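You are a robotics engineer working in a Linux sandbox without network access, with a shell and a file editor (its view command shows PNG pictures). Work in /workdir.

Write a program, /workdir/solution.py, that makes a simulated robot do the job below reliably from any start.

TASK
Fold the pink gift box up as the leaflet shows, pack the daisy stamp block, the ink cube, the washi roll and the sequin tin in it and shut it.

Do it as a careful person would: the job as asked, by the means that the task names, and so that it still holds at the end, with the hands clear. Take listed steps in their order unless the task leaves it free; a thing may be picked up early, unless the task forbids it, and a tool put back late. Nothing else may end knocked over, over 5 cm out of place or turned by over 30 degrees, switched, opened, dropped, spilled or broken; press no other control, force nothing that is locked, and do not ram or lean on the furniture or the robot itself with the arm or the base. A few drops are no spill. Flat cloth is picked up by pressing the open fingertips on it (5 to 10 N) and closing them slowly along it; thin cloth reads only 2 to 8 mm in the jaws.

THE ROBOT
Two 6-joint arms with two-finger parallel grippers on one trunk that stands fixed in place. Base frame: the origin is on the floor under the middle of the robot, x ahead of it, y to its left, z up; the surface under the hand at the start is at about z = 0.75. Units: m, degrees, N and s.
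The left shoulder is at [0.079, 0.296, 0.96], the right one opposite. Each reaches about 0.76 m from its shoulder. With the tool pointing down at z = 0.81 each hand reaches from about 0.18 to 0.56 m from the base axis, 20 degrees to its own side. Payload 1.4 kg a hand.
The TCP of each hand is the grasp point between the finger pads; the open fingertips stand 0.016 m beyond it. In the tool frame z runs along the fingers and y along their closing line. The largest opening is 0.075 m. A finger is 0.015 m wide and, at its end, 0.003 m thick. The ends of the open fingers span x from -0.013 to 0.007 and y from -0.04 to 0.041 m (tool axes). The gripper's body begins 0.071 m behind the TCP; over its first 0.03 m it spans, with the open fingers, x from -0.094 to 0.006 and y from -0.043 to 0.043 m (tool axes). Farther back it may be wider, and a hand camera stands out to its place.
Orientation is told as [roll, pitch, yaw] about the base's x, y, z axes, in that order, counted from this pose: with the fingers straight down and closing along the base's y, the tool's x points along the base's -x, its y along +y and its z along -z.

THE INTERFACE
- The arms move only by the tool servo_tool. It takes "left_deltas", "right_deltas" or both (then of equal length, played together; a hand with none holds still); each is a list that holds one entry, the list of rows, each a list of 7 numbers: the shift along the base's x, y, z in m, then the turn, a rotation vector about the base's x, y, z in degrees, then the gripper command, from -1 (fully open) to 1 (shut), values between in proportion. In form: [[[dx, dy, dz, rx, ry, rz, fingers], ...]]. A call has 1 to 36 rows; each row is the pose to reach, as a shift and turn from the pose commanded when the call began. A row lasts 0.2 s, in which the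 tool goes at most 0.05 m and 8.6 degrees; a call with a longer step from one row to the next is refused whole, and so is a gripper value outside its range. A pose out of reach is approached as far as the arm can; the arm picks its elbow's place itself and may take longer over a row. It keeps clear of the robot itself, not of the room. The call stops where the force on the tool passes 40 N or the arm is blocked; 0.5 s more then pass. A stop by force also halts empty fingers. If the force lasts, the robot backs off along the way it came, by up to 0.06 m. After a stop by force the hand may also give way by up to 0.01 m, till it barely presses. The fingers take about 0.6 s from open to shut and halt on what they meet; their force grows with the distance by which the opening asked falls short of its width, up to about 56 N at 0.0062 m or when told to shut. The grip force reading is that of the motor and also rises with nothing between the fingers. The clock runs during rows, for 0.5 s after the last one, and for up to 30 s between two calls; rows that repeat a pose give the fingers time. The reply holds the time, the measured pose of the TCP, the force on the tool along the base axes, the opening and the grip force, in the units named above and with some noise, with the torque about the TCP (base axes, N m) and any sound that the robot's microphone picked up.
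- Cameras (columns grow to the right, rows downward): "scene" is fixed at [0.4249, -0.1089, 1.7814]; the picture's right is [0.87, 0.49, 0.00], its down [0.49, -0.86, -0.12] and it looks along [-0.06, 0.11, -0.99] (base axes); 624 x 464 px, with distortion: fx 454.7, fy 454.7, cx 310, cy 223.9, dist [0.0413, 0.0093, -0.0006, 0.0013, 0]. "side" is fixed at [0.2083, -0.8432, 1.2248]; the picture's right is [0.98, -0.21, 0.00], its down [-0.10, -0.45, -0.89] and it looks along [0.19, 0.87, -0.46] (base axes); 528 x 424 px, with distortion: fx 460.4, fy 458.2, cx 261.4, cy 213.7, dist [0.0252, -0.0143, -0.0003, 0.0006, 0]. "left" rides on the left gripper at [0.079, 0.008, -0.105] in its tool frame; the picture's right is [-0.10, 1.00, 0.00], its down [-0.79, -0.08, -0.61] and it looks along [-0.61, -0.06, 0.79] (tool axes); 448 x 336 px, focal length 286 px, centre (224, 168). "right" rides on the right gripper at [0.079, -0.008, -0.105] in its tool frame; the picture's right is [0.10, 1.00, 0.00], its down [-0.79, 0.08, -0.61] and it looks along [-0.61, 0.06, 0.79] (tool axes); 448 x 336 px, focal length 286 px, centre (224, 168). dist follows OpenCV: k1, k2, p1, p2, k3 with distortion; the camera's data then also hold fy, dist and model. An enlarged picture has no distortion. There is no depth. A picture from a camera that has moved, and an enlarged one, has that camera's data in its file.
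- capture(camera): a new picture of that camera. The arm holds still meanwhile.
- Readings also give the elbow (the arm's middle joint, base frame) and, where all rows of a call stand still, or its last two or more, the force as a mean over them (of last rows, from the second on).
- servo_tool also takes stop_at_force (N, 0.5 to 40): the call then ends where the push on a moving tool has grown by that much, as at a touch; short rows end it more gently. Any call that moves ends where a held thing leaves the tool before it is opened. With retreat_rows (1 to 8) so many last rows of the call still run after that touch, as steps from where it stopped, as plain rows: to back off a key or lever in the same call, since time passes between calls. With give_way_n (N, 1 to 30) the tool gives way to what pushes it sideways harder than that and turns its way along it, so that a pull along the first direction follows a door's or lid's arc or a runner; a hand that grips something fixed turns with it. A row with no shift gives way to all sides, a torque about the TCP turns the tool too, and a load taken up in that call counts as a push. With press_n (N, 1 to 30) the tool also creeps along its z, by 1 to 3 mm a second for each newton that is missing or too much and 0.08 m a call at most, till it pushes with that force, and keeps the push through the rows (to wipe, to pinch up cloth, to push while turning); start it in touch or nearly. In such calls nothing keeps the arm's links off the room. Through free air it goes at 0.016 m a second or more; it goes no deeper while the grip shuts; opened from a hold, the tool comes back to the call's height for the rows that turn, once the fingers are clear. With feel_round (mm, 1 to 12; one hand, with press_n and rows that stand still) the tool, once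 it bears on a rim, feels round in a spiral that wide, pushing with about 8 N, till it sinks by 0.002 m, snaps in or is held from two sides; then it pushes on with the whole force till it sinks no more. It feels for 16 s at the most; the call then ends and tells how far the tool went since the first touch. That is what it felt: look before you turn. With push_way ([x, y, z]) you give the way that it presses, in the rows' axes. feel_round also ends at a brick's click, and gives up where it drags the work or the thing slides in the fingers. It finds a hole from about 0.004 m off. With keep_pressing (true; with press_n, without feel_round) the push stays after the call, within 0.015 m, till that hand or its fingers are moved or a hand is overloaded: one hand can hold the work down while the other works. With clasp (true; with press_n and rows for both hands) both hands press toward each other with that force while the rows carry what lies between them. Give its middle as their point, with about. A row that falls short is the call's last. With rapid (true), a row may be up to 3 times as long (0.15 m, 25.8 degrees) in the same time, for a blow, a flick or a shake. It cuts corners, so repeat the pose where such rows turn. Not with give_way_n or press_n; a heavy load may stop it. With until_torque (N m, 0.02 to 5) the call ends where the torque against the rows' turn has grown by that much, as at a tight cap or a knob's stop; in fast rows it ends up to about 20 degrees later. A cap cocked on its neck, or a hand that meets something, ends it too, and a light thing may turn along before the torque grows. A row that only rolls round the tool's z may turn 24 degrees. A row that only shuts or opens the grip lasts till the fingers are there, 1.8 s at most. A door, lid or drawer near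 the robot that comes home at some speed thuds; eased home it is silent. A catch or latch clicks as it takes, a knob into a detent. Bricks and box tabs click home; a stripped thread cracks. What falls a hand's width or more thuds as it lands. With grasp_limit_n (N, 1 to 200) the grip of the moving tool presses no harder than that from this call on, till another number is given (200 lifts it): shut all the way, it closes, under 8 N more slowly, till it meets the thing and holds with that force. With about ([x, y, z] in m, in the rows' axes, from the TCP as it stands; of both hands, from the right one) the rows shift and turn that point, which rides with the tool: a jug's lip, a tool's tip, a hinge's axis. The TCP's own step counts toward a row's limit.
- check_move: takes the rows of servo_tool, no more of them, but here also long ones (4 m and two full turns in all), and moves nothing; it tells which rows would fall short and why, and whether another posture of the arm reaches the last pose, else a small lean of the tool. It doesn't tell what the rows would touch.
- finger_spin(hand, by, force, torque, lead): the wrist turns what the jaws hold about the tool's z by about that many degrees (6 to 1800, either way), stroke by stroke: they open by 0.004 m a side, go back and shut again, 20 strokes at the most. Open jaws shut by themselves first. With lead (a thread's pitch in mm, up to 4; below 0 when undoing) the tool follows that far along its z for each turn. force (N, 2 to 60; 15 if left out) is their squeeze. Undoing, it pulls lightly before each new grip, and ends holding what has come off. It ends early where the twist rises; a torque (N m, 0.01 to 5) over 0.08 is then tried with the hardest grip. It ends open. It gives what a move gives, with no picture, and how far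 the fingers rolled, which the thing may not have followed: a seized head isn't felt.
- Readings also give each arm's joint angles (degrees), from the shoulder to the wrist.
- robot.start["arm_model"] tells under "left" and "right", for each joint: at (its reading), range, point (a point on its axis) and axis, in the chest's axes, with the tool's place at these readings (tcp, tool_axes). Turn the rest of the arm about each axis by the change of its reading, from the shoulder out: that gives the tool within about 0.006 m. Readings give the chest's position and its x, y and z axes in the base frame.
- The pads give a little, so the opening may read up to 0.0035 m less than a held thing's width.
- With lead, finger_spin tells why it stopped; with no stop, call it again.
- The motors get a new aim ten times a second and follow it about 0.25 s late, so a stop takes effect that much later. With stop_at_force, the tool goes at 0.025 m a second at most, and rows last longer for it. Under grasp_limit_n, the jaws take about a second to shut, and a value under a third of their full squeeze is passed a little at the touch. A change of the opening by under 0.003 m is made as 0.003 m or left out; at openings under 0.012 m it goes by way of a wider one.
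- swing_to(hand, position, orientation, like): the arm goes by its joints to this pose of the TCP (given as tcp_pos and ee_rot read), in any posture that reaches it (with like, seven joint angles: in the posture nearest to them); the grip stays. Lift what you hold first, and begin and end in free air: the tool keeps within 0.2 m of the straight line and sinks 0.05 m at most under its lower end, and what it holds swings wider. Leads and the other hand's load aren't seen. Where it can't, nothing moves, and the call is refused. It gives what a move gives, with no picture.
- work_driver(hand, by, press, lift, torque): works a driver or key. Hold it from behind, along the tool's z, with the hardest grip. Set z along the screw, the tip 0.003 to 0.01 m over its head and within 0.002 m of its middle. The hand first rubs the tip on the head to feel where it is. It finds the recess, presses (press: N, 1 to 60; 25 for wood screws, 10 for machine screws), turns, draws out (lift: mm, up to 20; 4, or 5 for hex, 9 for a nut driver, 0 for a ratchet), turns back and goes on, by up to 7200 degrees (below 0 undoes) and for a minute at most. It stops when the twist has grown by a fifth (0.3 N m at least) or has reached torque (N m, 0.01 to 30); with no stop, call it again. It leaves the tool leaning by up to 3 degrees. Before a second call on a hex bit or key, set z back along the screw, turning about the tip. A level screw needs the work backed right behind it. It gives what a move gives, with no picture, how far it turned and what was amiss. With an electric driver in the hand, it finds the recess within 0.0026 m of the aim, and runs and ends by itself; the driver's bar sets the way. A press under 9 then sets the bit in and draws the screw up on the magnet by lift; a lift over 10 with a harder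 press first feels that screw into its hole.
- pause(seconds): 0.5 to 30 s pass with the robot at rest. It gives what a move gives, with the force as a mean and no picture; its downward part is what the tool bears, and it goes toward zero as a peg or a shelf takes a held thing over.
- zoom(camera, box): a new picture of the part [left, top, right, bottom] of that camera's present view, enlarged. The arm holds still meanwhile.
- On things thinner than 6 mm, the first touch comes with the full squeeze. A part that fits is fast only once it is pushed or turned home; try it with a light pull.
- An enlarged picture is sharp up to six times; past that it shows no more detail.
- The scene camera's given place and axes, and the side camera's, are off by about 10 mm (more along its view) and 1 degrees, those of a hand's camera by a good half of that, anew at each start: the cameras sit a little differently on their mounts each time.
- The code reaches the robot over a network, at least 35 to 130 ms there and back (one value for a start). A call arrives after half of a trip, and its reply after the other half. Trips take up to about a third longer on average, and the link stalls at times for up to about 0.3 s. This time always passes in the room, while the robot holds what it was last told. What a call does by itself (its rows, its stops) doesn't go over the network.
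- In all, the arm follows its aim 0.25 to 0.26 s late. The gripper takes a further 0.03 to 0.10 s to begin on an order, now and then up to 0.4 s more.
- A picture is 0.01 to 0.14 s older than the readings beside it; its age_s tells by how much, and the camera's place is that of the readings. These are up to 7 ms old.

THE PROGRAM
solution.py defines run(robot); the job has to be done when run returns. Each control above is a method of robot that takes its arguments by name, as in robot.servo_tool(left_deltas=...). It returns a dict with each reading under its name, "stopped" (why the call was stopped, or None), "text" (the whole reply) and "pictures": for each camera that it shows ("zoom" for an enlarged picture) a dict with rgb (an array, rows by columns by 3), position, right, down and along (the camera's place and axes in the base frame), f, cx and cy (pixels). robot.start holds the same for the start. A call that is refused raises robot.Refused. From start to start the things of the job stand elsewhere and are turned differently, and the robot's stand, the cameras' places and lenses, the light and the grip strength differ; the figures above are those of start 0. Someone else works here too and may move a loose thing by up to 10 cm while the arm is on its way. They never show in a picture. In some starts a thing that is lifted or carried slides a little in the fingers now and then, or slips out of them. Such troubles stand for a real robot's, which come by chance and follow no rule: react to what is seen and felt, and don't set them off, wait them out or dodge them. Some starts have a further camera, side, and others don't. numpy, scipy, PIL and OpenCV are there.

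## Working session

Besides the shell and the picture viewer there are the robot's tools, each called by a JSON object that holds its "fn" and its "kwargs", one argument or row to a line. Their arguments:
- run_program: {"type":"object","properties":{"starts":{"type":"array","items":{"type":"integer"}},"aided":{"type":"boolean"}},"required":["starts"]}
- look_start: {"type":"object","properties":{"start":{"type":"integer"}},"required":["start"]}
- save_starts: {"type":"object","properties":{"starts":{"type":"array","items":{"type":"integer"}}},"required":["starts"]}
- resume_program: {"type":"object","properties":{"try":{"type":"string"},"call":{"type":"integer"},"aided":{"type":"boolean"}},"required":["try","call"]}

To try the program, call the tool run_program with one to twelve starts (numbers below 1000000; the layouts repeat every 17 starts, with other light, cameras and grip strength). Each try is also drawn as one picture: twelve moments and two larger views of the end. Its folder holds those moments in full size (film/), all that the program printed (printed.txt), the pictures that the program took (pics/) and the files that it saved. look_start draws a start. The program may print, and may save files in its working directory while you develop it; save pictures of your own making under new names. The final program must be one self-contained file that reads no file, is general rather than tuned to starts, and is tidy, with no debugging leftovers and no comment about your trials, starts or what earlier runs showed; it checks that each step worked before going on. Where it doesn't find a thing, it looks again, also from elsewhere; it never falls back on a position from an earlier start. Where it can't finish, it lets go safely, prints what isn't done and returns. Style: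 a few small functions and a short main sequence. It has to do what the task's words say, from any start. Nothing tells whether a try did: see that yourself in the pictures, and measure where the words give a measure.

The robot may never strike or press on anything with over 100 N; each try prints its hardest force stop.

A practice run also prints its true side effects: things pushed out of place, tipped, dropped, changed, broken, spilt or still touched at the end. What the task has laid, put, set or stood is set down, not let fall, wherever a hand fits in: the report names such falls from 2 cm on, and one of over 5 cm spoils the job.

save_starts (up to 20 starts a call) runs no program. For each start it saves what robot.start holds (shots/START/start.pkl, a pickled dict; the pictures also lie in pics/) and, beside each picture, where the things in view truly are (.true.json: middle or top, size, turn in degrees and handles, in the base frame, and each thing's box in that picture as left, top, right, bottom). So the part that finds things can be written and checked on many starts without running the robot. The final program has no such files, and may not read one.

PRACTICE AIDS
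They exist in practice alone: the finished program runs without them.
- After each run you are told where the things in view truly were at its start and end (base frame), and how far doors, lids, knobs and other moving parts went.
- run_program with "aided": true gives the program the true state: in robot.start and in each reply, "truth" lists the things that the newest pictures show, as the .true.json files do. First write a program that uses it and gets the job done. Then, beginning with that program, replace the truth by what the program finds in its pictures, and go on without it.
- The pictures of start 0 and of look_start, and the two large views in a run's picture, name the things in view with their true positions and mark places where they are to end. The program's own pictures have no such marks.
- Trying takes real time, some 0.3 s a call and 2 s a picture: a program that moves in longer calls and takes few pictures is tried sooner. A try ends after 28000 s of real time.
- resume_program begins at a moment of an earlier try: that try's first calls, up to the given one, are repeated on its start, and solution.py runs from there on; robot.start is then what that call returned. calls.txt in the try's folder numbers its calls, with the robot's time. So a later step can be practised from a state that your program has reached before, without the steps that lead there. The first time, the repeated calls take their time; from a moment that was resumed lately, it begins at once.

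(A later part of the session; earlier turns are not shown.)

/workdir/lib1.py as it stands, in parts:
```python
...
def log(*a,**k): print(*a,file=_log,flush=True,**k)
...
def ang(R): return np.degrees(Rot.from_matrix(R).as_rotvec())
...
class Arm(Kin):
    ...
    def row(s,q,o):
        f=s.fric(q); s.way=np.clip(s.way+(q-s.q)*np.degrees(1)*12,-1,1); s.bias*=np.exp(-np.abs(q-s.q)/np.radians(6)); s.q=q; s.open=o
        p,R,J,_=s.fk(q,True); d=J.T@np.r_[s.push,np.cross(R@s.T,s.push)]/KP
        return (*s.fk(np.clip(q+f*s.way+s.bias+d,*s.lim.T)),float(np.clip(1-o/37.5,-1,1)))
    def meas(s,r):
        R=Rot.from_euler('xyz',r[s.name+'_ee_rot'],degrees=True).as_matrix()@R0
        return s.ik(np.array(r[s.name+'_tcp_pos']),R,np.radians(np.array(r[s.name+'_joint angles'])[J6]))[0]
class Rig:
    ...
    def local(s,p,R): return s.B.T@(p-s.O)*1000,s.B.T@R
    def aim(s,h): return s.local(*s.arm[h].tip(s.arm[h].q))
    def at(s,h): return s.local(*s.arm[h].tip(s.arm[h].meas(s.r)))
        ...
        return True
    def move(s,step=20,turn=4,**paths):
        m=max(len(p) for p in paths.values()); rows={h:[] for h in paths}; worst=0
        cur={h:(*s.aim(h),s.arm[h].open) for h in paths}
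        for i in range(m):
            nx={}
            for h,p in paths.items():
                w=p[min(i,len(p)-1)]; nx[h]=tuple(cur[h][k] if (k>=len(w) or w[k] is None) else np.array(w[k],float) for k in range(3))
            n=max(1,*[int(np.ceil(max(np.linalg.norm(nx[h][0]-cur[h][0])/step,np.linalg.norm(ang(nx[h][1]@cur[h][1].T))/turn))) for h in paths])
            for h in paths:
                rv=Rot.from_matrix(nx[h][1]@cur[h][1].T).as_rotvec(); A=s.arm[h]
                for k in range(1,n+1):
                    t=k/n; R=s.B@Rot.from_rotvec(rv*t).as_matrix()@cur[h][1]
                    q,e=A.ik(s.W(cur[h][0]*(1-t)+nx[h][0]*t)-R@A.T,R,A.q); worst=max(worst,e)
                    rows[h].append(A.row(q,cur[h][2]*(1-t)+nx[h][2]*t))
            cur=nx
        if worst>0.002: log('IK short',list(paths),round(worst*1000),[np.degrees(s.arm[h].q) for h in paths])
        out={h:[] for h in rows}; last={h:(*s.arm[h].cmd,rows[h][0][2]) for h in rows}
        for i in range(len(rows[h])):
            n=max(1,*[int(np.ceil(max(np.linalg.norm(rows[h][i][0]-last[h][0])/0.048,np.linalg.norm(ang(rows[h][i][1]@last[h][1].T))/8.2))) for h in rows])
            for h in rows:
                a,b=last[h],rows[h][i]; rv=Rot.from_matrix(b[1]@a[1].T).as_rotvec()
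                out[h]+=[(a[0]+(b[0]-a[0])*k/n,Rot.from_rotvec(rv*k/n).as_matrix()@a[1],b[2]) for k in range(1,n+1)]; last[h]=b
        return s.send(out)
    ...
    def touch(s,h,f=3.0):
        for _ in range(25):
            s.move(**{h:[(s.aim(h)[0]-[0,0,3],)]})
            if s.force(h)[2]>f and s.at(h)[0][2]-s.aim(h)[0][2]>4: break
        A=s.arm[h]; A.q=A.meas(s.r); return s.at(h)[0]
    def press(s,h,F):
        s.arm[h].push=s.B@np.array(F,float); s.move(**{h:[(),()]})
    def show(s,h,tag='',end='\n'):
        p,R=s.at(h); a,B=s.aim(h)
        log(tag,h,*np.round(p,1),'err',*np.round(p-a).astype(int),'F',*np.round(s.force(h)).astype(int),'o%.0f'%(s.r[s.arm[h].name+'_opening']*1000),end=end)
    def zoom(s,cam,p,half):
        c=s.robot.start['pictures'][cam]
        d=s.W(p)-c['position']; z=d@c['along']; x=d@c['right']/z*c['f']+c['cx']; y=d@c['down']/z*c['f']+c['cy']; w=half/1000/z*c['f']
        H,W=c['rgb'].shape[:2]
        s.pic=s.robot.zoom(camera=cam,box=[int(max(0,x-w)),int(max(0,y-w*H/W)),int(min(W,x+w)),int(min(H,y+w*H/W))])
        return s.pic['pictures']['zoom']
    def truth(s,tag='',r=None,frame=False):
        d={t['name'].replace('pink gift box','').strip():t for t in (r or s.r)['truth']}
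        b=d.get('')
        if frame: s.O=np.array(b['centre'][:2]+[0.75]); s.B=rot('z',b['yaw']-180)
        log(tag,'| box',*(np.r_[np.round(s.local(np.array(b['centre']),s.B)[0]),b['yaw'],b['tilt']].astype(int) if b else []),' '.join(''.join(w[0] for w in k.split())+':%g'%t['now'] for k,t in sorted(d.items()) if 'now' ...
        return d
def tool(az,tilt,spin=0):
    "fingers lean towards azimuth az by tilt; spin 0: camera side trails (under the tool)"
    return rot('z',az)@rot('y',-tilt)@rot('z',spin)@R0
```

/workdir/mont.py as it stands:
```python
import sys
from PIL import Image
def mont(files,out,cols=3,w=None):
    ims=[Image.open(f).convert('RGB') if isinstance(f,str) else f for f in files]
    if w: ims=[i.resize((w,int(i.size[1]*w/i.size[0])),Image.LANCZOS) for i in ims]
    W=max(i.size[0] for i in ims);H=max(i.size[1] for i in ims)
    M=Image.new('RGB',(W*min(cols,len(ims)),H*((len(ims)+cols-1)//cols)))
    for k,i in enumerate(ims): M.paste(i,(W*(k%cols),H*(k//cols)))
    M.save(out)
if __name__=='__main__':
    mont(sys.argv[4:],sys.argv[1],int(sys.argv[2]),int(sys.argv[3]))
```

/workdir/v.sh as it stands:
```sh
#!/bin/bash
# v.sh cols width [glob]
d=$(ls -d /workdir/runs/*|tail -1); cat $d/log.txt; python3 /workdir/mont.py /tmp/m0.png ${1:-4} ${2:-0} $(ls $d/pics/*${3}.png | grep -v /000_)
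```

View /tmp/m0.png

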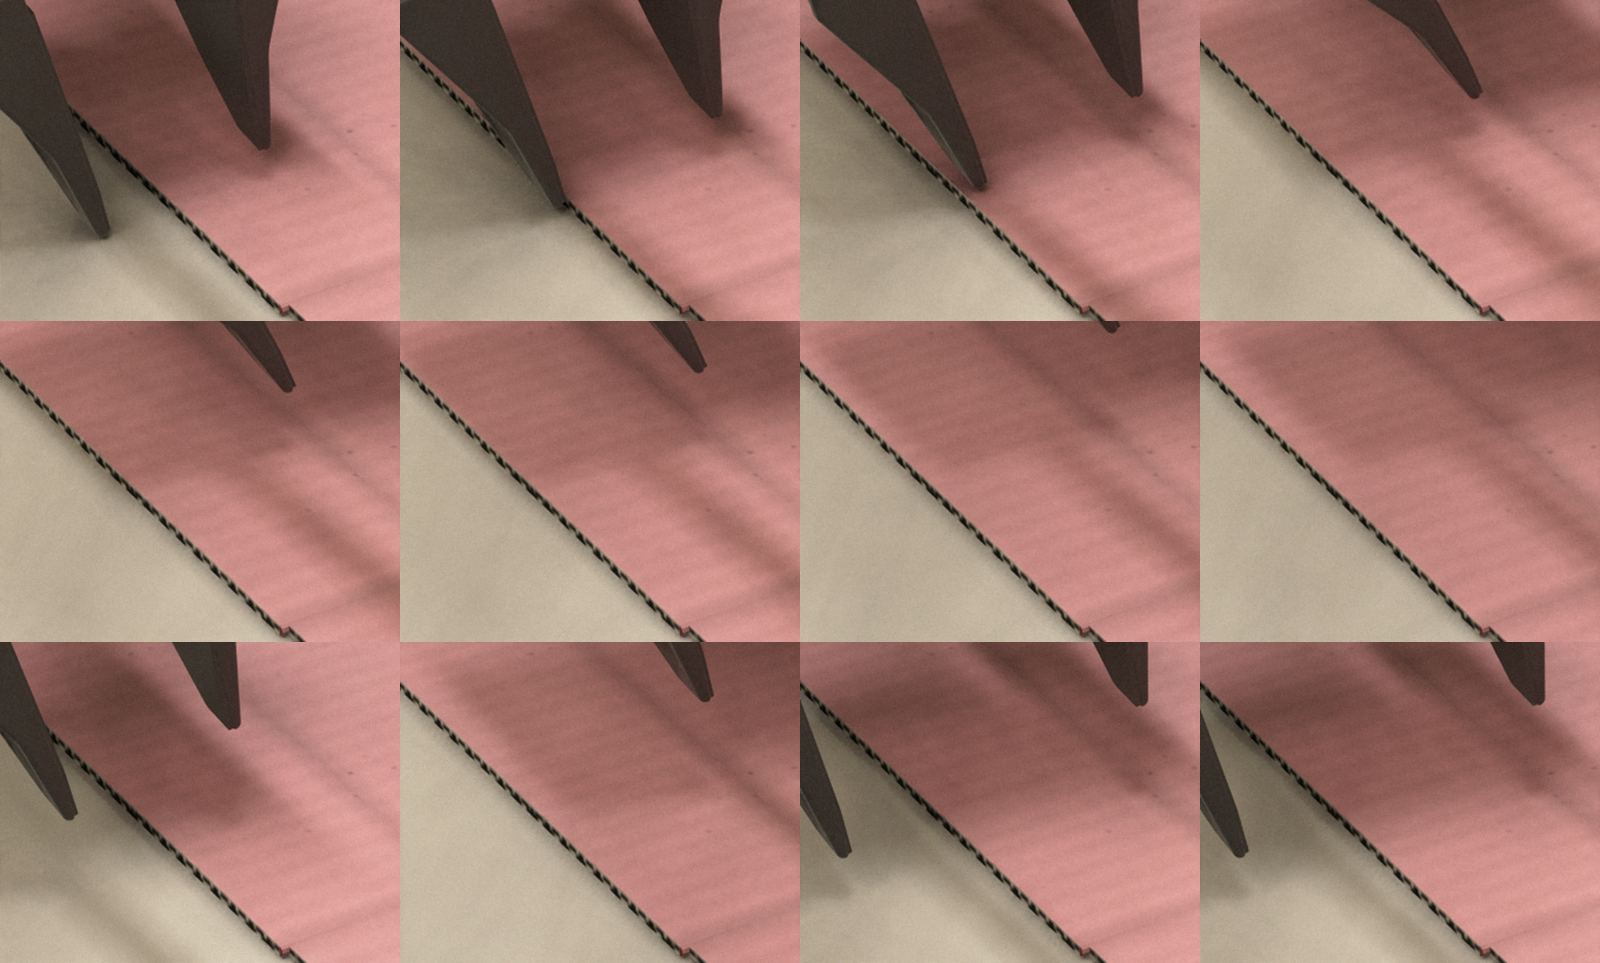

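```bash
cd /workdir; cat lib1.py > solution.py; cat >> solution.py <<'E'
def run(robot):
    g=Rig(robot); g.truth(frame=True)
    V=-40; A=g.arm['R']
    def look(tag,p=(-138,V,3),half=22):
        g.show('R',tag,''); g.zoom('side',p,half); return g.truth(r=g.pic)
    g.move(R=[([-152,V,150],tool(0,0,30),40),([-152,V,45],tool(0,0,90))])
    g.move(L=[([40,100,170],tool(-50,45,0),0),([70,65,25],)])
    g.touch('L'); g.press('L',[0,0,-14]); g.show('L')
    for tilt,o,dn,fw in((8,30,4,8),(25,30,4,8),(8,30,7,12),(0,0,5,9)):
        log('---',tilt,o,dn,fw)
        A.T=TIP+[0,o/2000,0]
        g.move(R=[([-152,V,15],tool(0,tilt,90),o),([-150,V,4],)])
        z=g.touch('R',2)[2]
        A.push=g.B@[dn*0.7,0,-dn]
        g.move(R=[([-139,V,z],)],step=2); g.show('R','in')
        g.press('R',[fw,0,-dn]); look('push')
        A.q=A.meas(g.r); u=g.aim('R')[0][0]
        for f in(-dn/2,0,2,4,6):
            g.press('R',[fw,0,f]); 
            if f in(0,4): d=look(f)
            else: g.show('R',f)
            if g.at('R')[0][0]>u+12: break
        A.push*=0
        g.move(R=[([-160,V,z+30],)],step=5); d=look('out')
        if d['right side']['now']>3: break
E
```

```text
(no output)
```

{"fn": "run_program", "kwargs": {
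  "starts": [10],
  "aided": true
}}

```text
start 10: the program ran to its end; ended at 76 s after 60 calls; force stops 0; side effects: kit box is still touched; picture: runs/010_start10/film.png
truly, at the start (base frame, m): pink gift box middle [0.477, -0.131, 0.751], turned 176.0 degrees; daisy stamp block middle [0.346, 0.181, 0.768], turned 109.0 degrees; pink gift box inside top [0.477, -0.133, 0.753], turned 176.0 degrees; ink cube middle [0.326, 0.258, 0.768], turned 99.0 degrees; washi roll middle [0.433, 0.203, 0.768], turned -75.0 degrees; sequin tin middle [0.413, 0.281, 0.767], turned 115.0 degrees; order board middle [0.38, 0.231, 0.754], turned 105.0 degrees; pink gift box right front ear middle [0.365, -0.011, 0.751], turned to -0.0 degrees (shut 90.0, open 0.0); pink gift box right side middle [0.357, -0.123, 0.751], turned to 0.0 degrees (shut 90.0, open 0.0); pink gift box inner wall middle [0.489, 0.034, 0.751], turned to 0.0 degrees (shut 90.0, open 0.0); pink gift box right back ear middle [0.349, -0.233, 0.751], turned to 0.0 degrees (shut 90.0, open 0.0); pink gift box front wall middle [0.485, -0.021, 0.751], turned to -0.0 degrees (shut 90.0, open 0.0); pink gift box wall top middle [0.487, 0.007, 0.751], turned to -0.0 degrees (shut 90.0, open 0.0); pink gift box back wall middle [0.469, -0.242, 0.751], turned to -0.0 degrees (shut 90.0, open 0.0); pink gift box right lid wing middle [0.351, -0.342, 0.751], turned to 0.0 degrees (shut 90.0, open 0.0); pink gift box left front ear middle [0.605, -0.027, 0.751], turned to -0.0 degrees (shut 90.0, open 0.0)
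truly, at the end (base frame, m): pink gift box middle [0.503, -0.145, 0.752], turned -174.0 degrees; daisy stamp block middle [0.346, 0.181, 0.768], turned 109.0 degrees; pink gift box inside top [0.503, -0.146, 0.753], turned -174.0 degrees; ink cube middle [0.326, 0.258, 0.768], turned 99.0 degrees; washi roll middle [0.433, 0.203, 0.768], turned -75.0 degrees; sequin tin middle [0.413, 0.281, 0.767], turned 115.0 degrees; pink gift box left front ear middle [0.612, -0.021, 0.752], turned to 0.1 degrees (shut 90.0, open 0.0); pink gift box front wall middle [0.492, -0.034, 0.752], turned to 0.0 degrees (shut 90.0, open 0.0); pink gift box wall top middle [0.489, -0.007, 0.752], turned to 0.0 degrees (shut 90.0, open 0.0); pink gift box right side middle [0.383, -0.156, 0.751], turned to -0.0 degrees (shut 90.0, open 0.0); pink gift box inner wall middle [0.487, 0.02, 0.752], turned to 0.0 degrees (shut 90.0, open 0.0); pink gift box left side middle [0.623, -0.133, 0.752], turned to 0.1 degrees (shut 90.0, open 0.0); pink gift box right front ear middle [0.372, -0.045, 0.752], turned to 0.1 degrees (shut 90.0, open 0.0); pink gift box right back ear middle [0.393, -0.266, 0.752], turned to 0.0 degrees (shut 90.0, open 0.0); pink gift box left back ear middle [0.633, -0.243, 0.752], turned to 0.0 degrees (shut 90.0, open 0.0); pink gift box back wall middle [0.513, -0.255, 0.752], turned to -0.0 degrees (shut 90.0, open 0.0)
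truly, parts that move: pink gift box right front ear turns from 90 (shut) to 0 (open) degrees: -0 at the start, -0 to 0.1 on the way, 0.1 at the end; pink gift box right side turns from 90 (shut) to 0 (open) degrees: 0 at the start, 0 to 0 on the way, -0 at the end; pink gift box inner wall turns from 90 (shut) to 0 (open) degrees: 0 at the start, 0 to 0 on the way, 0 at the end; pink gift box right back ear turns from 90 (shut) to 0 (open) degrees: 0 at the start, 0 to 0 on the way, 0 at the end; pink gift box front wall turns from 90 (shut) to 0 (open) degrees: -0 at the start, -0 to -0 on the way, 0 at the end; pink gift box wall top turns from 90 (shut) to 0 (open) degrees: -0 at the start, -0 to -0 on the way, 0 at the end; pink gift box back wall turns from 90 (shut) to 0 (open) degrees: -0 at the start, -0 to -0 on the way, -0 at the end; pink gift box right lid wing turns from 90 (shut) to 0 (open) degrees: 0 at the start, 0 to 0 on the way, -0 at the end
```

```bash
cd /workdir; ./v.sh 4 300
```

```text
 | box 0 0 1 176 0 
 L 71.1 64.5 9.3 err -4 1 -8 F 0 1 19 o0
--- 8 30 4 8
in R -149.2 -39.7 -2.5 err -10 0 0 F -7 0 8 o31
push R -121.2 -35.1 -1.3 err 18 5 2 F -6 -1 4 o31 | box 11 -6 2 179 0 
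-2.0 R -74.3 -22.1 10.2 err 47 13 11 F -2 -1 0 o31
out R -159.8 -44.2 26.9 err 0 -4 0 F 1 1 -1 o31 | box 11 -6 2 179 0 
--- 25 30 4 8
in R -153.6 -41.6 -5.4 err -15 -2 0 F -11 -1 15 o31
push R -111.0 -28.0 3.8 err 28 12 10 F -1 -1 2 o31 | box 11 -6 2 179 0 
-2.0 R -79.3 -15.8 18.7 err 32 12 15 F 0 0 0 o31
out R -161.1 -41.0 22.9 err -1 -1 -1 F 1 1 -1 o31 | box 11 -6 2 179 0 
--- 8 30 7 12
in R -151.0 -41.2 -2.2 err -12 -1 1 F -10 0 11 o31
push R -68.6 -16.1 11.6 err 70 24 14 F 0 1 1 o31 | box 13 -6 2 179 0 
-3.5 R -5.6 -1.2 41.4 err 63 15 30 F -1 0 0 o31
out R -157.2 -38.4 27.2 err 3 2 0 F 1 0 0 o31 | box 13 -6 2 179 0 
--- 0 0 5 9
in R -150.5 -40.4 -1.7 err -11 0 1 F -8 0 9 o0
push R -117.3 -33.1 -3.8 err 22 7 -1 F -7 -1 4 o0 | box 21 -11 2 -177 0 
-2.5 R -116.3 -32.4 -3.8 err 1 1 0 F -12 0 5 o0
0 R -116.1 -32.3 -3.8 err 1 1 0 F -11 -2 2 o0 | box 25 -11 2 -175 0 
2 R -111.4 -33.6 -3.5 err 6 0 0 F -10 -3 0 o0
4 R -111.3 -33.9 -3.4 err 6 -1 0 F -9 -2 0 o0 | box 27 -12 2 -174 0 
6 R -62.7 -18.8 11.0 err 55 14 15 F 0 1 0 o0
out R -159.5 -41.3 26.6 err 0 -1 -1 F 1 1 0 o0 | box 27 -12 2 -174 0 
```

View /tmp/m0.png

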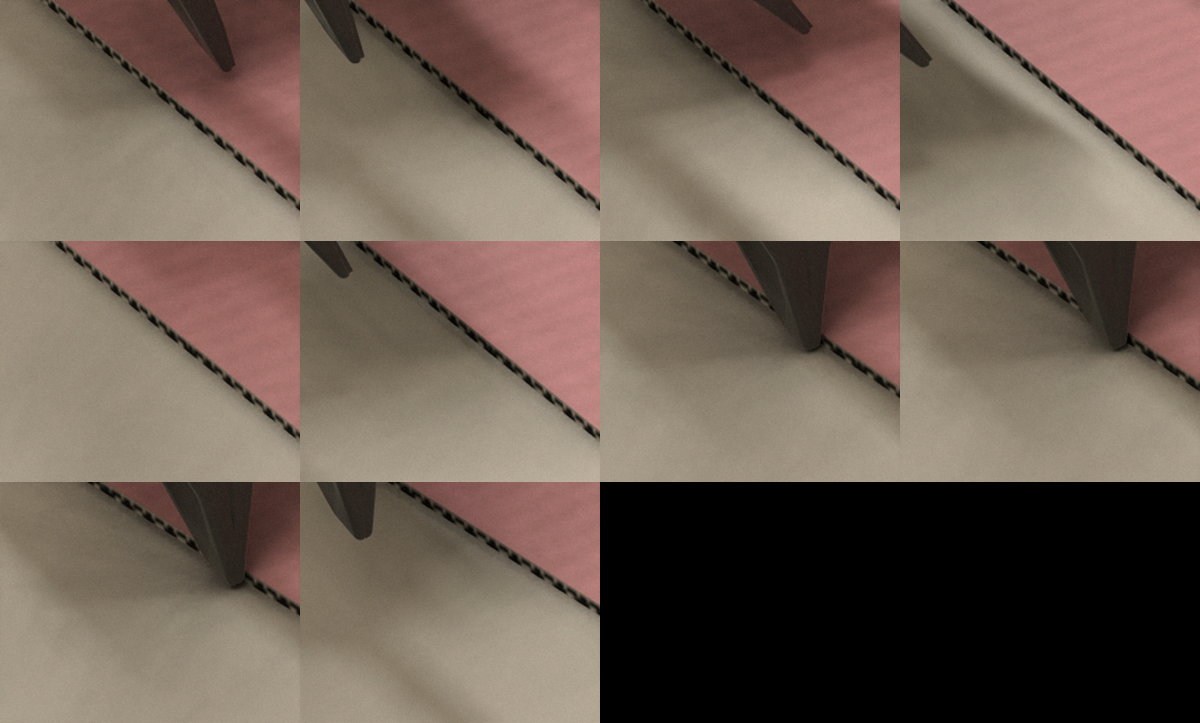

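```bash
cd /workdir; python3 - <<'E'
s=open('lib1.py').read()
s=s.replace("cur={h:(*s.aim(h),s.arm[h].open) for h in paths}","cur={h:(*s.aim(h),s.arm[h].open,s.B.T@s.arm[h].push) for h in paths}")
s=s.replace("np.array(w[k],float) for k in range(3))","np.array(w[k],float) for k in range(4))")
s=s.replace("np.linalg.norm(ang(nx[h][1]@cur[h][1].T))/turn)))","np.linalg.norm(ang(nx[h][1]@cur[h][1].T))/turn,np.linalg.norm(nx[h][3]-cur[h][3])/df)))")
s=s.replace("def move(s,step=20,turn=4,","def move(s,step=20,turn=4,df=2,")
s=s.replace("                    rows[h].append(A.row(","                    A.push=s.B@(cur[h][3]*(1-t)+nx[h][3]*t)\n                    rows[h].append(A.row(")
s=s.replace("def press(s,h,F):\n        s.arm[h].push=s.B@np.array(F,float); s.move(**{h:[(),()]})","def press(s,h,F,df=2):\n        s.move(df=df,**{h:[(None,None,None,F)]})")
open('lib1.py','w').write(s)
E
cat lib1.py > solution.py; cat >> solution.py <<'E'
def run(robot):
    g=Rig(robot); g.truth(frame=True)
    V=-20; A=g.arm['R']
    def look(tag,half=14):
        g.show('R',tag,''); g.zoom('side',g.at('R')[0]*[1,1,0]+[4,0,3],half); return g.truth(r=g.pic)
    g.move(R=[([-152,V,150],tool(0,0,30),40),([-152,V,45],tool(0,0,90))])
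    g.move(L=[([40,100,170],tool(-50,45,0),0),([60,55,25],)])
    g.touch('L'); g.press('L',[0,0,-20]); g.show('L')
    e=-142
    for tilt,o,fw in((15,0,6),(35,0,6),(3,12,6),(55,0,6)):
        log('---',tilt,o,fw)
        A.T=TIP+[0,o/2000,0]
        g.move(R=[([e-10,V,15],tool(0,tilt,90),o),([e-5,V,4],)])
        z=g.touch('R',2)[2]
        g.move(R=[([e,V,z],None,None,[2,0,-1.5]),(None,None,None,[3.5,0,-2])],step=0.5,df=0.2); g.show('R','in')
        A.q=A.meas(g.r); u=g.aim('R')[0][0]
        g.press('R',[fw,0,-2],0.3); look('push')
        for f in(0,1.5,3,4.5,6,7.5):
            g.press('R',[fw,0,f],0.3); g.show('R',f,''); g.truth()
            if g.at('R')[0][0]>u+12: break
        look('end')
        g.move(R=[([e-20,V,z+30],None,None,[0,0,0])],step=5); d=g.truth()
        e=-142+g.local(np.array(d['']['centre']),g.B)[0][0]
        if d['right side']['now']>3: break
E
```

```text
(no output)
```

{"fn": "run_program", "kwargs": {
  "starts": [10],
  "aided": true
}}

```text
start 10: the program crashed; ended at 94 s after 57 calls; force stops 0; side effects: kit box is still touched; picture: runs/011_start10/film.png
truly, at the start (base frame, m): pink gift box middle [0.477, -0.131, 0.751], turned 176.0 degrees; daisy stamp block middle [0.346, 0.181, 0.768], turned 109.0 degrees; pink gift box inside top [0.477, -0.133, 0.753], turned 176.0 degrees; ink cube middle [0.326, 0.258, 0.768], turned 99.0 degrees; washi roll middle [0.433, 0.203, 0.768], turned -75.0 degrees; sequin tin middle [0.413, 0.281, 0.767], turned 115.0 degrees; order board middle [0.38, 0.231, 0.754], turned 105.0 degrees; pink gift box right front ear middle [0.365, -0.011, 0.751], turned to -0.0 degrees (shut 90.0, open 0.0); pink gift box right side middle [0.357, -0.123, 0.751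], turned to 0.0 degrees (shut 90.0, open 0.0); pink gift box inner wall middle [0.489, 0.034, 0.751], turned to 0.0 degrees (shut 90.0, open 0.0); pink gift box right back ear middle [0.349, -0.233, 0.751], turned to 0.0 degrees (shut 90.0, open 0.0); pink gift box front wall middle [0.485, -0.021, 0.751], turned to -0.0 degrees (shut 90.0, open 0.0); pink gift box wall top middle [0.487, 0.007, 0.751], turned to -0.0 degrees (shut 90.0, open 0.0); pink gift box back wall middle [0.469, -0.242, 0.751], turned to -0.0 degrees (shut 90.0, open 0.0); pink gift box right lid wing middle [0.351, -0.342, 0.751], turned to 0.0 degrees (shut 90.0, open 0.0); pink gift box left front ear middle [0.605, -0.027, 0.751], turned to -0.0 degrees (shut 90.0, open 0.0)
truly, at the end (base frame, m): pink gift box middle [0.482, -0.135, 0.751], turned 178.0 degrees; daisy stamp block middle [0.346, 0.181, 0.768], turned 109.0 degrees; pink gift box inside top [0.482, -0.137, 0.753], turned 178.0 degrees; ink cube middle [0.326, 0.258, 0.768], turned 99.0 degrees; washi roll middle [0.433, 0.203, 0.768], turned -75.0 degrees; sequin tin middle [0.413, 0.281, 0.767], turned 115.0 degrees; pink gift box front wall middle [0.487, -0.024, 0.752], turned to 0.0 degrees (shut 90.0, open 0.0); pink gift box right side middle [0.362, -0.131, 0.751], turned to -0.0 degrees (shut 90.0, open 0.0); pink gift box left front ear middle [0.607, -0.027, 0.752], turned to 0.0 degrees (shut 90.0, open 0.0); pink gift box wall top middle [0.488, 0.003, 0.752], turned to -0.0 degrees (shut 90.0, open 0.0); pink gift box left side middle [0.603, -0.14, 0.752], turned to 0.0 degrees (shut 90.0, open 0.0); pink gift box inner wall middle [0.489, 0.03, 0.752], turned to -0.0 degrees (shut 90.0, open 0.0); pink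 gift box right back ear middle [0.358, -0.241, 0.752], turned to 0.0 degrees (shut 90.0, open 0.0); pink gift box right front ear middle [0.366, -0.018, 0.752], turned to 0.0 degrees (shut 90.0, open 0.0); pink gift box back wall middle [0.478, -0.246, 0.752], turned to 0.0 degrees (shut 90.0, open 0.0); pink gift box left back ear middle [0.599, -0.25, 0.752], turned to 0.0 degrees (shut 90.0, open 0.0)
truly, parts that move: pink gift box right front ear turns from 90 (shut) to 0 (open) degrees: -0 at the start, -0 to -0 on the way, 0 at the end; pink gift box right side turns from 90 (shut) to 0 (open) degrees: 0 at the start, 0 to 0 on the way, -0 at the end; pink gift box inner wall turns from 90 (shut) to 0 (open) degrees: 0 at the start, 0 to 0 on the way, -0 at the end; pink gift box right back ear turns from 90 (shut) to 0 (open) degrees: 0 at the start, 0 to 0 on the way, 0 at the end; pink gift box front wall turns from 90 (shut) to 0 (open) degrees: -0 at the start, -0 to -0 on the way, 0 at the end; pink gift box wall top turns from 90 (shut) to 0 (open) degrees: -0 at the start, -0 to -0 on the way, -0 at the end; pink gift box back wall turns from 90 (shut) to 0 (open) degrees: -0 at the start, -0 to -0 on the way, 0 at the end; pink gift box right lid wing turns from 90 (shut) to 0 (open) degrees: 0 at the start, 0 to 0 on the way, 0 at the end
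Traceback (most recent call last):
  File "solution.py", line 143, in run
    z=g.touch('R',2)[2]
      ~~~~~~~^^^^^^^
  File "solution.py", line 107, in touch
    s.move(**{h:[(s.aim(h)[0]-[0,0,3],)]})
    ~~~~~~^^^^^^^^^^^^^^^^^^^^^^^^^^^^^^^^
  File "solution.py", line 95, in move
    return s.send(out)
           ~~~~~~^^^^^
  File "solution.py", line 65, in send
    if extra: log('TEXT',extra); s.bad=getattr(s,'bad',0)+1; assert s.bad<3
                                                                    ^^^^^^^
AssertionError
```

```bash
cd /workdir; ./v.sh 4 300
```

```text
 | box 0 0 1 176 0 
 L 57.3 56.0 6.0 err -7 2 -11 F 2 -1 22 o0
--- 15 0 6
in R -134.8 -16.3 -5.2 err 7 4 0 F -2 -1 0 o0
push R -133.8 -15.9 -6.2 err 1 0 -1 F -8 -1 4 o0 | box 2 -1 1 176 0 
0 R -133.0 -16.3 -6.2 err 2 0 -1 F -7 -1 0 o0 | box 2 -2 1 176 0 
1.5 R -132.6 -16.0 -6.1 err 2 0 -1 F -7 -1 0 o0 | box 3 -2 1 176 0 
3 R -132.1 -15.8 -5.9 err 3 1 -1 F -5 -2 0 o0 | box 3 -2 1 176 0 
4.5 R -130.8 -14.4 -5.1 err 4 2 0 F -6 -1 0 o0 | box 4 -3 1 177 0 
6 R -94.9 -3.7 9.8 err 40 13 15 F 0 -1 -1 o0 | box 5 -4 1 178 0 
end R -94.9 -3.7 9.8 err 40 13 15 F 0 -1 -1 o0 | box 5 -4 1 178 0 
 | box 5 -4 1 178 0 
--- 35 0 6
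in R -129.9 -17.5 -6.0 err 7 3 2 F -1 1 -1 o0
push R -117.1 -11.0 0.0 err 13 6 6 F 0 0 -2 o0 | box 5 -4 1 178 0 
0 R -111.3 -9.5 6.2 err 19 8 12 F 0 1 -1 o0 | box 5 -4 1 178 0 
end R -111.3 -9.5 6.2 err 19 8 12 F 0 1 -1 o0 | box 5 -4 1 178 0 
 | box 5 -4 1 178 0 
--- 3 12 6
in R -131.8 -18.2 -1.9 err 5 2 0 F -3 0 0 o12
push R -130.7 -17.5 -2.2 err 1 1 0 F -8 0 3 o12 | box 5 -4 1 178 0 
0 R -130.5 -17.6 -2.3 err 1 1 0 F -8 -1 2 o12 | box 5 -4 1 178 0 
1.5 R -130.2 -17.6 -2.1 err 2 1 0 F -7 -1 2 o13 | box 5 -4 1 178 0 
3 R -129.8 -17.4 -2.1 err 2 1 0 F -7 -1 1 o13 | box 5 -4 1 178 0 
4.5 R -129.7 -18.9 -2.0 err 2 -1 0 F -7 -1 0 o13 | box 5 -4 1 178 0 
6 R -129.4 -18.9 -1.9 err 2 -1 0 F -7 0 -1 o13 | box 5 -4 1 178 0 
7.5 R -89.2 -7.1 8.1 err 43 11 10 F 0 0 -2 o12 | box 5 -4 1 178 0 
end R -89.2 -7.1 8.1 err 43 11 10 F 0 0 -2 o12 | box 5 -4 1 178 0 
 | box 5 -4 1 178 0 
--- 55 0 6
TEXT ["right hand out of reach, approached as far as the arm can: row 13 (row 13: the arm would meet the robot's body; short by 0.002 m and 4.0 degrees)"]
TEXT ["right hand out of reach, approached as far as the arm can: row 1 (row 1: the arm would meet the robot's body; short by 0.003 m and 0.0 degrees)"]
TEXT ["right hand out of reach, approached as far as the arm can: row 1 (row 1: the arm would meet the robot's body; short by 0.003 m and 0.0 degrees)"]
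```

View /tmp/m0.png

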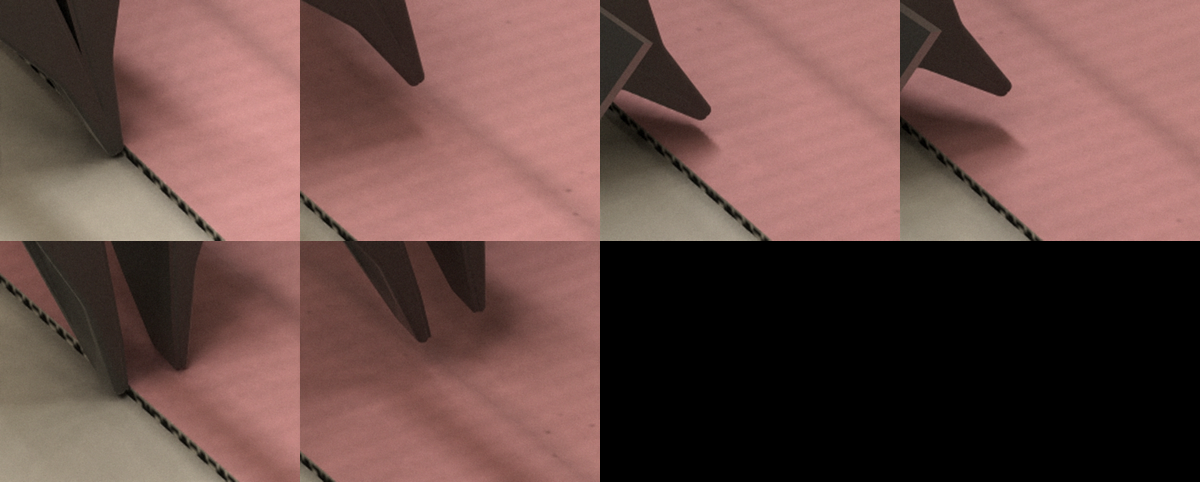

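```bash
cd /workdir
cat lib1.py > solution.py; cat >> solution.py <<'E'
def run(robot):
    g=Rig(robot); g.truth(frame=True)
    V=-20; A=g.arm['R']
    def look(tag,half=40):
        g.show('R',tag,''); g.zoom('side',[-125,V,15],half); return g.truth(r=g.pic)
    g.move(R=[([-180,-120,200],tool(0,0,30),40)])
    g.move(L=[([40,100,170],tool(-50,45,0),0),([50,0,25],)])
    g.touch('L'); g.press('L',[0,0,-6]); g.move(L=[(g.aim('L')[0]+[-75,0,0],None,None,[-2,0,-6]),(None,None,None,[0,0,0])],step=5); g.show('L')
    g.move(L=[(g.aim('L')[0]+[0,0,25],)]); g.truth(r=robot.capture(camera='scene'),frame=True)
    g.move(L=[([50,60,25],)]);g.touch('L'); g.press('L',[0,0,-18])
    A.T=TIP+[0,0,0]
    g.move(R=[([-152,V,45],tool(0,0,90),0),([-150,V,-12],)])
    look('beside')
    g.move(R=[([-144,V,-12],None,None,[5,0,0])],step=1,df=0.5); look('push')
    A.q=A.meas(g.r); u,_,z=g.aim('R')[0]
    for a in(4,8,12,16,22,30,40):
        a=np.radians(a); g.move(R=[([u+48*(1-np.cos(a)),V,z+48*np.sin(a)],None,None,[5*np.cos(a),0,-5*np.sin(a)])],step=2); g.show('R',round(np.degrees(a)),''); g.truth()
    look('up')
    g.move(R=[([-160,V,20],None,None,[0,0,0])],step=5); look('out')
    A.T=TIP+[0,0.03,0]
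    g.move(R=[([-155,V,20],tool(0,15,90),60),([-150,V,-12],)]); 
    g.move(R=[([-142,V,-12],None,None,[5,0,0])],step=1,df=0.5); look('push')
    A.q=A.meas(g.r); u,_,z=g.aim('R')[0]
    for a in(4,8,12,16,22,30,40):
        a=np.radians(a); g.move(R=[([u+48*(1-np.cos(a)),V,z+48*np.sin(a)],None,None,[5*np.cos(a),0,-5*np.sin(a)])],step=2); g.show('R',round(np.degrees(a)),''); g.truth()
    look('up')
    g.move(R=[([-160,V,50],None,None,[0,0,0])],step=5); look('out')
E
```

```text
(no output)
```

{"fn": "run_program", "kwargs": {
  "starts": [10],
  "aided": true
}}

```text
start 10: the program crashed; ended at 38 s after 22 calls; force stops 1, the hardest at 40 N; side effects: kit box is still touched; picture: runs/012_start10/film.png
truly, at the start (base frame, m): pink gift box middle [0.477, -0.131, 0.751], turned 176.0 degrees; daisy stamp block middle [0.346, 0.181, 0.768], turned 109.0 degrees; pink gift box inside top [0.477, -0.133, 0.753], turned 176.0 degrees; ink cube middle [0.326, 0.258, 0.768], turned 99.0 degrees; washi roll middle [0.433, 0.203, 0.768], turned -75.0 degrees; sequin tin middle [0.413, 0.281, 0.767], turned 115.0 degrees; order board middle [0.38, 0.231, 0.754], turned 105.0 degrees; pink gift box right front ear middle [0.365, -0.011, 0.751], turned to -0.0 degrees (shut 90.0, open 0.0); pink gift box right side middle [0.357, -0.123, 0.751], turned to 0.0 degrees (shut 90.0, open 0.0); pink gift box inner wall middle [0.489, 0.034, 0.751], turned to 0.0 degrees (shut 90.0, open 0.0); pink gift box right back ear middle [0.349, -0.233, 0.751], turned to 0.0 degrees (shut 90.0, open 0.0); pink gift box front wall middle [0.485, -0.021, 0.751], turned to -0.0 degrees (shut 90.0, open 0.0); pink gift box wall top middle [0.487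, 0.007, 0.751], turned to -0.0 degrees (shut 90.0, open 0.0); pink gift box back wall middle [0.469, -0.242, 0.751], turned to -0.0 degrees (shut 90.0, open 0.0); pink gift box right lid wing middle [0.351, -0.342, 0.751], turned to 0.0 degrees (shut 90.0, open 0.0); pink gift box left front ear middle [0.605, -0.027, 0.751], turned to -0.0 degrees (shut 90.0, open 0.0)
truly, at the end (base frame, m): pink gift box middle [0.42, -0.127, 0.752], turned -179.0 degrees; daisy stamp block middle [0.346, 0.181, 0.768], turned 109.0 degrees; pink gift box inside top [0.42, -0.128, 0.753], turned -179.0 degrees; ink cube middle [0.326, 0.258, 0.768], turned 99.0 degrees; washi roll middle [0.433, 0.203, 0.768], turned -75.0 degrees; sequin tin middle [0.413, 0.281, 0.767], turned 115.0 degrees; pink gift box right side middle [0.299, -0.13, 0.751], turned to -0.0 degrees (shut 90.0, open 0.0); pink gift box front wall middle [0.417, -0.016, 0.752], turned to 0.0 degrees (shut 90.0, open 0.0); pink gift box wall top middle [0.416, 0.012, 0.752], turned to -0.0 degrees (shut 90.0, open 0.0); pink gift box left front ear middle [0.537, -0.011, 0.752], turned to 0.0 degrees (shut 90.0, open 0.0); pink gift box inner wall middle [0.416, 0.038, 0.752], turned to -0.0 degrees (shut 90.0, open 0.0); pink gift box left side middle [0.54, -0.124, 0.752], turned to 0.0 degrees (shut 90.0, open 0.0); pink gift box right front ear middle [0.297, -0.017, 0.752], turned to 0.0 degrees (shut 90.0, open 0.0); pink gift box right back ear middle [0.302, -0.24, 0.752], turned to 0.0 degrees (shut 90.0, open 0.0); pink gift box back wall middle [0.422, -0.237, 0.752], turned to -0.0 degrees (shut 90.0, open 0.0); pink gift box left back ear middle [0.543, -0.234, 0.752], turned to 0.0 degrees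 (shut 90.0, open 0.0)
truly, parts that move: pink gift box right front ear turns from 90 (shut) to 0 (open) degrees: -0 at the start, -0 to -0 on the way, 0 at the end; pink gift box right side turns from 90 (shut) to 0 (open) degrees: 0 at the start, 0 to 0 on the way, -0 at the end; pink gift box inner wall turns from 90 (shut) to 0 (open) degrees: 0 at the start, 0 to 0 on the way, -0 at the end; pink gift box right back ear turns from 90 (shut) to 0 (open) degrees: 0 at the start, 0 to 0 on the way, 0 at the end; pink gift box front wall turns from 90 (shut) to 0 (open) degrees: -0 at the start, -0 to -0 on the way, 0 at the end; pink gift box wall top turns from 90 (shut) to 0 (open) degrees: -0 at the start, -0 to -0 on the way, -0 at the end; pink gift box back wall turns from 90 (shut) to 0 (open) degrees: -0 at the start, -0 to -0 on the way, -0 at the end; pink gift box right lid wing turns from 90 (shut) to 0 (open) degrees: 0 at the start, 0 to 0 on the way, 0 at the end
Traceback (most recent call last):
  File "solution.py", line 146, in run
    a=np.radians(a); g.move(R=[([u+48*(1-np.cos(a)),V,z+48*np.sin(a)],None,None,[5*np.cos(a),0,-5*np.sin(a)])],step=2); g.show('R',round(np.degrees(a)),''); g.truth()
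                     ~~~~~~^^^^^^^^^^^^^^^^^^^^^^^^^^^^^^^^^^^^^^^^^^^^^^^^^^^^^^^^^^^^^^^^^^^^^^^^^^^^^^^^^^^^^^^^^^^
  File "solution.py", line 95, in move
    return s.send(out)
           ~~~~~~^^^^^
  File "solution.py", line 65, in send
    if extra: log('TEXT',extra); s.bad=getattr(s,'bad',0)+1; assert s.bad<3
                                                                    ^^^^^^^
AssertionError
```

```bash
cd /workdir; ./v.sh 4 300
```

```text
 | box 0 0 1 176 0 
 L -16.9 1.7 20.8 err 4 3 2 F 2 -1 0 o0
 | box 0 0 1 -178 0 
TEXT ['stops so far: 1, the hardest at 40 N', 'stopped in row 20 (right hand): the force on the tool passed its limit at 40 N (the readings are from after the stop); the commanded pose is now the measured one']
STOP stopped in row 20 (right hand): the force on the tool passed its limit at 40 N (the readings are from after the stop); the commanded pose is now the measured one
beside R -156.8 -26.2 -1.7 err 0 0 0 F 0 -1 0 o0 | box 1 0 2 -179 0 
TEXT ['stops so far: 1, the hardest at 40 N']
push R -154.8 -24.1 -0.9 err -11 -4 11 F -9 -1 14 o1 | box 1 -1 2 -179 0 
TEXT ['stops so far: 1, the hardest at 40 N']
```

View /tmp/m0.png

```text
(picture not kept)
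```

```bash
cd /workdir; cat > /tmp/b.py <<'E'
import json,numpy as np,cv2,pickle,glob
from PIL import Image
from mont import mont
ims=[]
for s in range(17):
    J=pickle.load(open(f'shots/{s}/start.pkl','rb'))['pictures']['scene']
    S=300
    y,x=np.meshgrid(0.5-np.arange(int(1.25*S))/S,0.9-np.arange(int(0.85*S))/S)
    P=np.stack([x,y,0.75+0*x],-1)-J['position']
    Z=P@J['along']; a=P@J['right']/Z; b=P@J['down']/Z; r=a*a+b*b; k=J['dist']; d=1+k[0]*r+k[1]*r*r
    im=cv2.remap(J['rgb'],(a*d*J['f']+J['cx']).astype('f4'),(b*d*J['fy']+J['cy']).astype('f4'),cv2.INTER_LINEAR)
    for t in np.arange(0.1,0.9,0.1): im[int(round((0.9-t)*S)),::3]=(0,255,255) if abs(t-0.5)<.01 else (0,0,255)
    for t in np.arange(-0.7,0.5,0.1): im[::3,int(round((0.5-t)*S))]=(0,255,255) if abs(t)<.01 else (0,0,255)
    cv2.putText(im,str(s),(5,20),0,0.7,(255,255,0),2)
    ims.append(Image.fromarray(im)); print(s,J['position'],J['f'],J['model'],J['dist'],'side' in pickle.load(open(f'shots/{s}/start.pkl','rb'))['pictures'])
mont(ims,'/tmp/m0.png',5)
E
PYTHONPATH=. python3 /tmp/b.py
```

```text
Traceback (most recent call last):
  File "/tmp/b.py", line 1, in <module>
    import json,numpy as np,cv2,pickle,glob
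ModuleNotFoundError: No module named 'cv2'
```

View /tmp/m0.png

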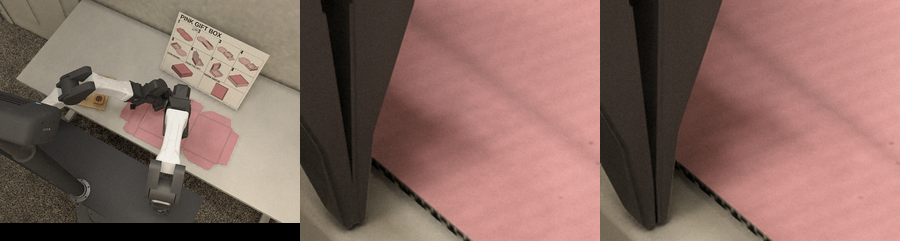

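```bash
cd /workdir; python3 - < /tmp/b.py
```

```text
0 [ 0.4249 -0.1089  1.7814] 454.7 radial [ 0.0413  0.0093 -0.0006  0.0013  0.    ] True
1 [0.509  0.0733 1.8219] 577.4 radial [ 0.0413  0.0093 -0.0006  0.0013  0.    ] True
2 [ 0.1551 -0.1605  1.8161] 532.6 radial [ 0.0413  0.0093 -0.0006  0.0013  0.    ] True
3 [ 0.297  -0.2134  1.7536] 637.4 radial [ 0.0413  0.0093 -0.0006  0.0013  0.    ] True
4 [ 0.4344 -0.2884  1.7689] 427.9 radial [ 0.0413  0.0093 -0.0006  0.0013  0.    ] True
5 [ 0.2126 -0.2037  1.8697] 636.6 radial [ 0.0413  0.0093 -0.0006  0.0013  0.    ] True
6 [ 0.5607 -0.1738  1.8007] 416.6 radial [ 0.0413  0.0093 -0.0006  0.0013  0.    ] True
7 [ 0.0414 -0.1958  2.0929] 637.4 radial [ 0.0413  0.0093 -0.0006  0.0013  0.    ] True
8 [ 0.4988 -0.1234  1.7817] 599.4 radial [ 0.0413  0.0093 -0.0006  0.0013  0.    ] True
9 [ 0.5903 -0.2745  1.7413] 467.2 radial [ 0.0413  0.0093 -0.0006  0.0013  0.    ] True
10 [-0.0704 -0.3499  2.0768] 637.4 radial [ 0.0413  0.0093 -0.0006  0.0013  0.    ] True
11 [ 0.0339 -0.1596  2.2202] 637.4 radial [ 0.0413  0.0093 -0.0006  0.0013  0.    ] True
12 [0.5727 0.1212 1.89  ] 637.4 radial [ 0.0413  0.0093 -0.0006  0.0013  0.    ] True
13 [ 0.2085 -0.1271  1.7911] 522.5 radial [ 0.0413  0.0093 -0.0006  0.0013  0.    ] True
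14 [ 0.6654 -0.1029  1.8741] 637.4 radial [ 0.0413  0.0093 -0.0006  0.0013  0.    ] True
15 [ 0.1664 -0.1488  1.7673] 595.0 radial [ 0.0413  0.0093 -0.0006  0.0013  0.    ] True
16 [-0.005  -0.3766  2.1565] 637.4 radial [ 0.0413  0.0093 -0.0006  0.0013  0.    ] True
```

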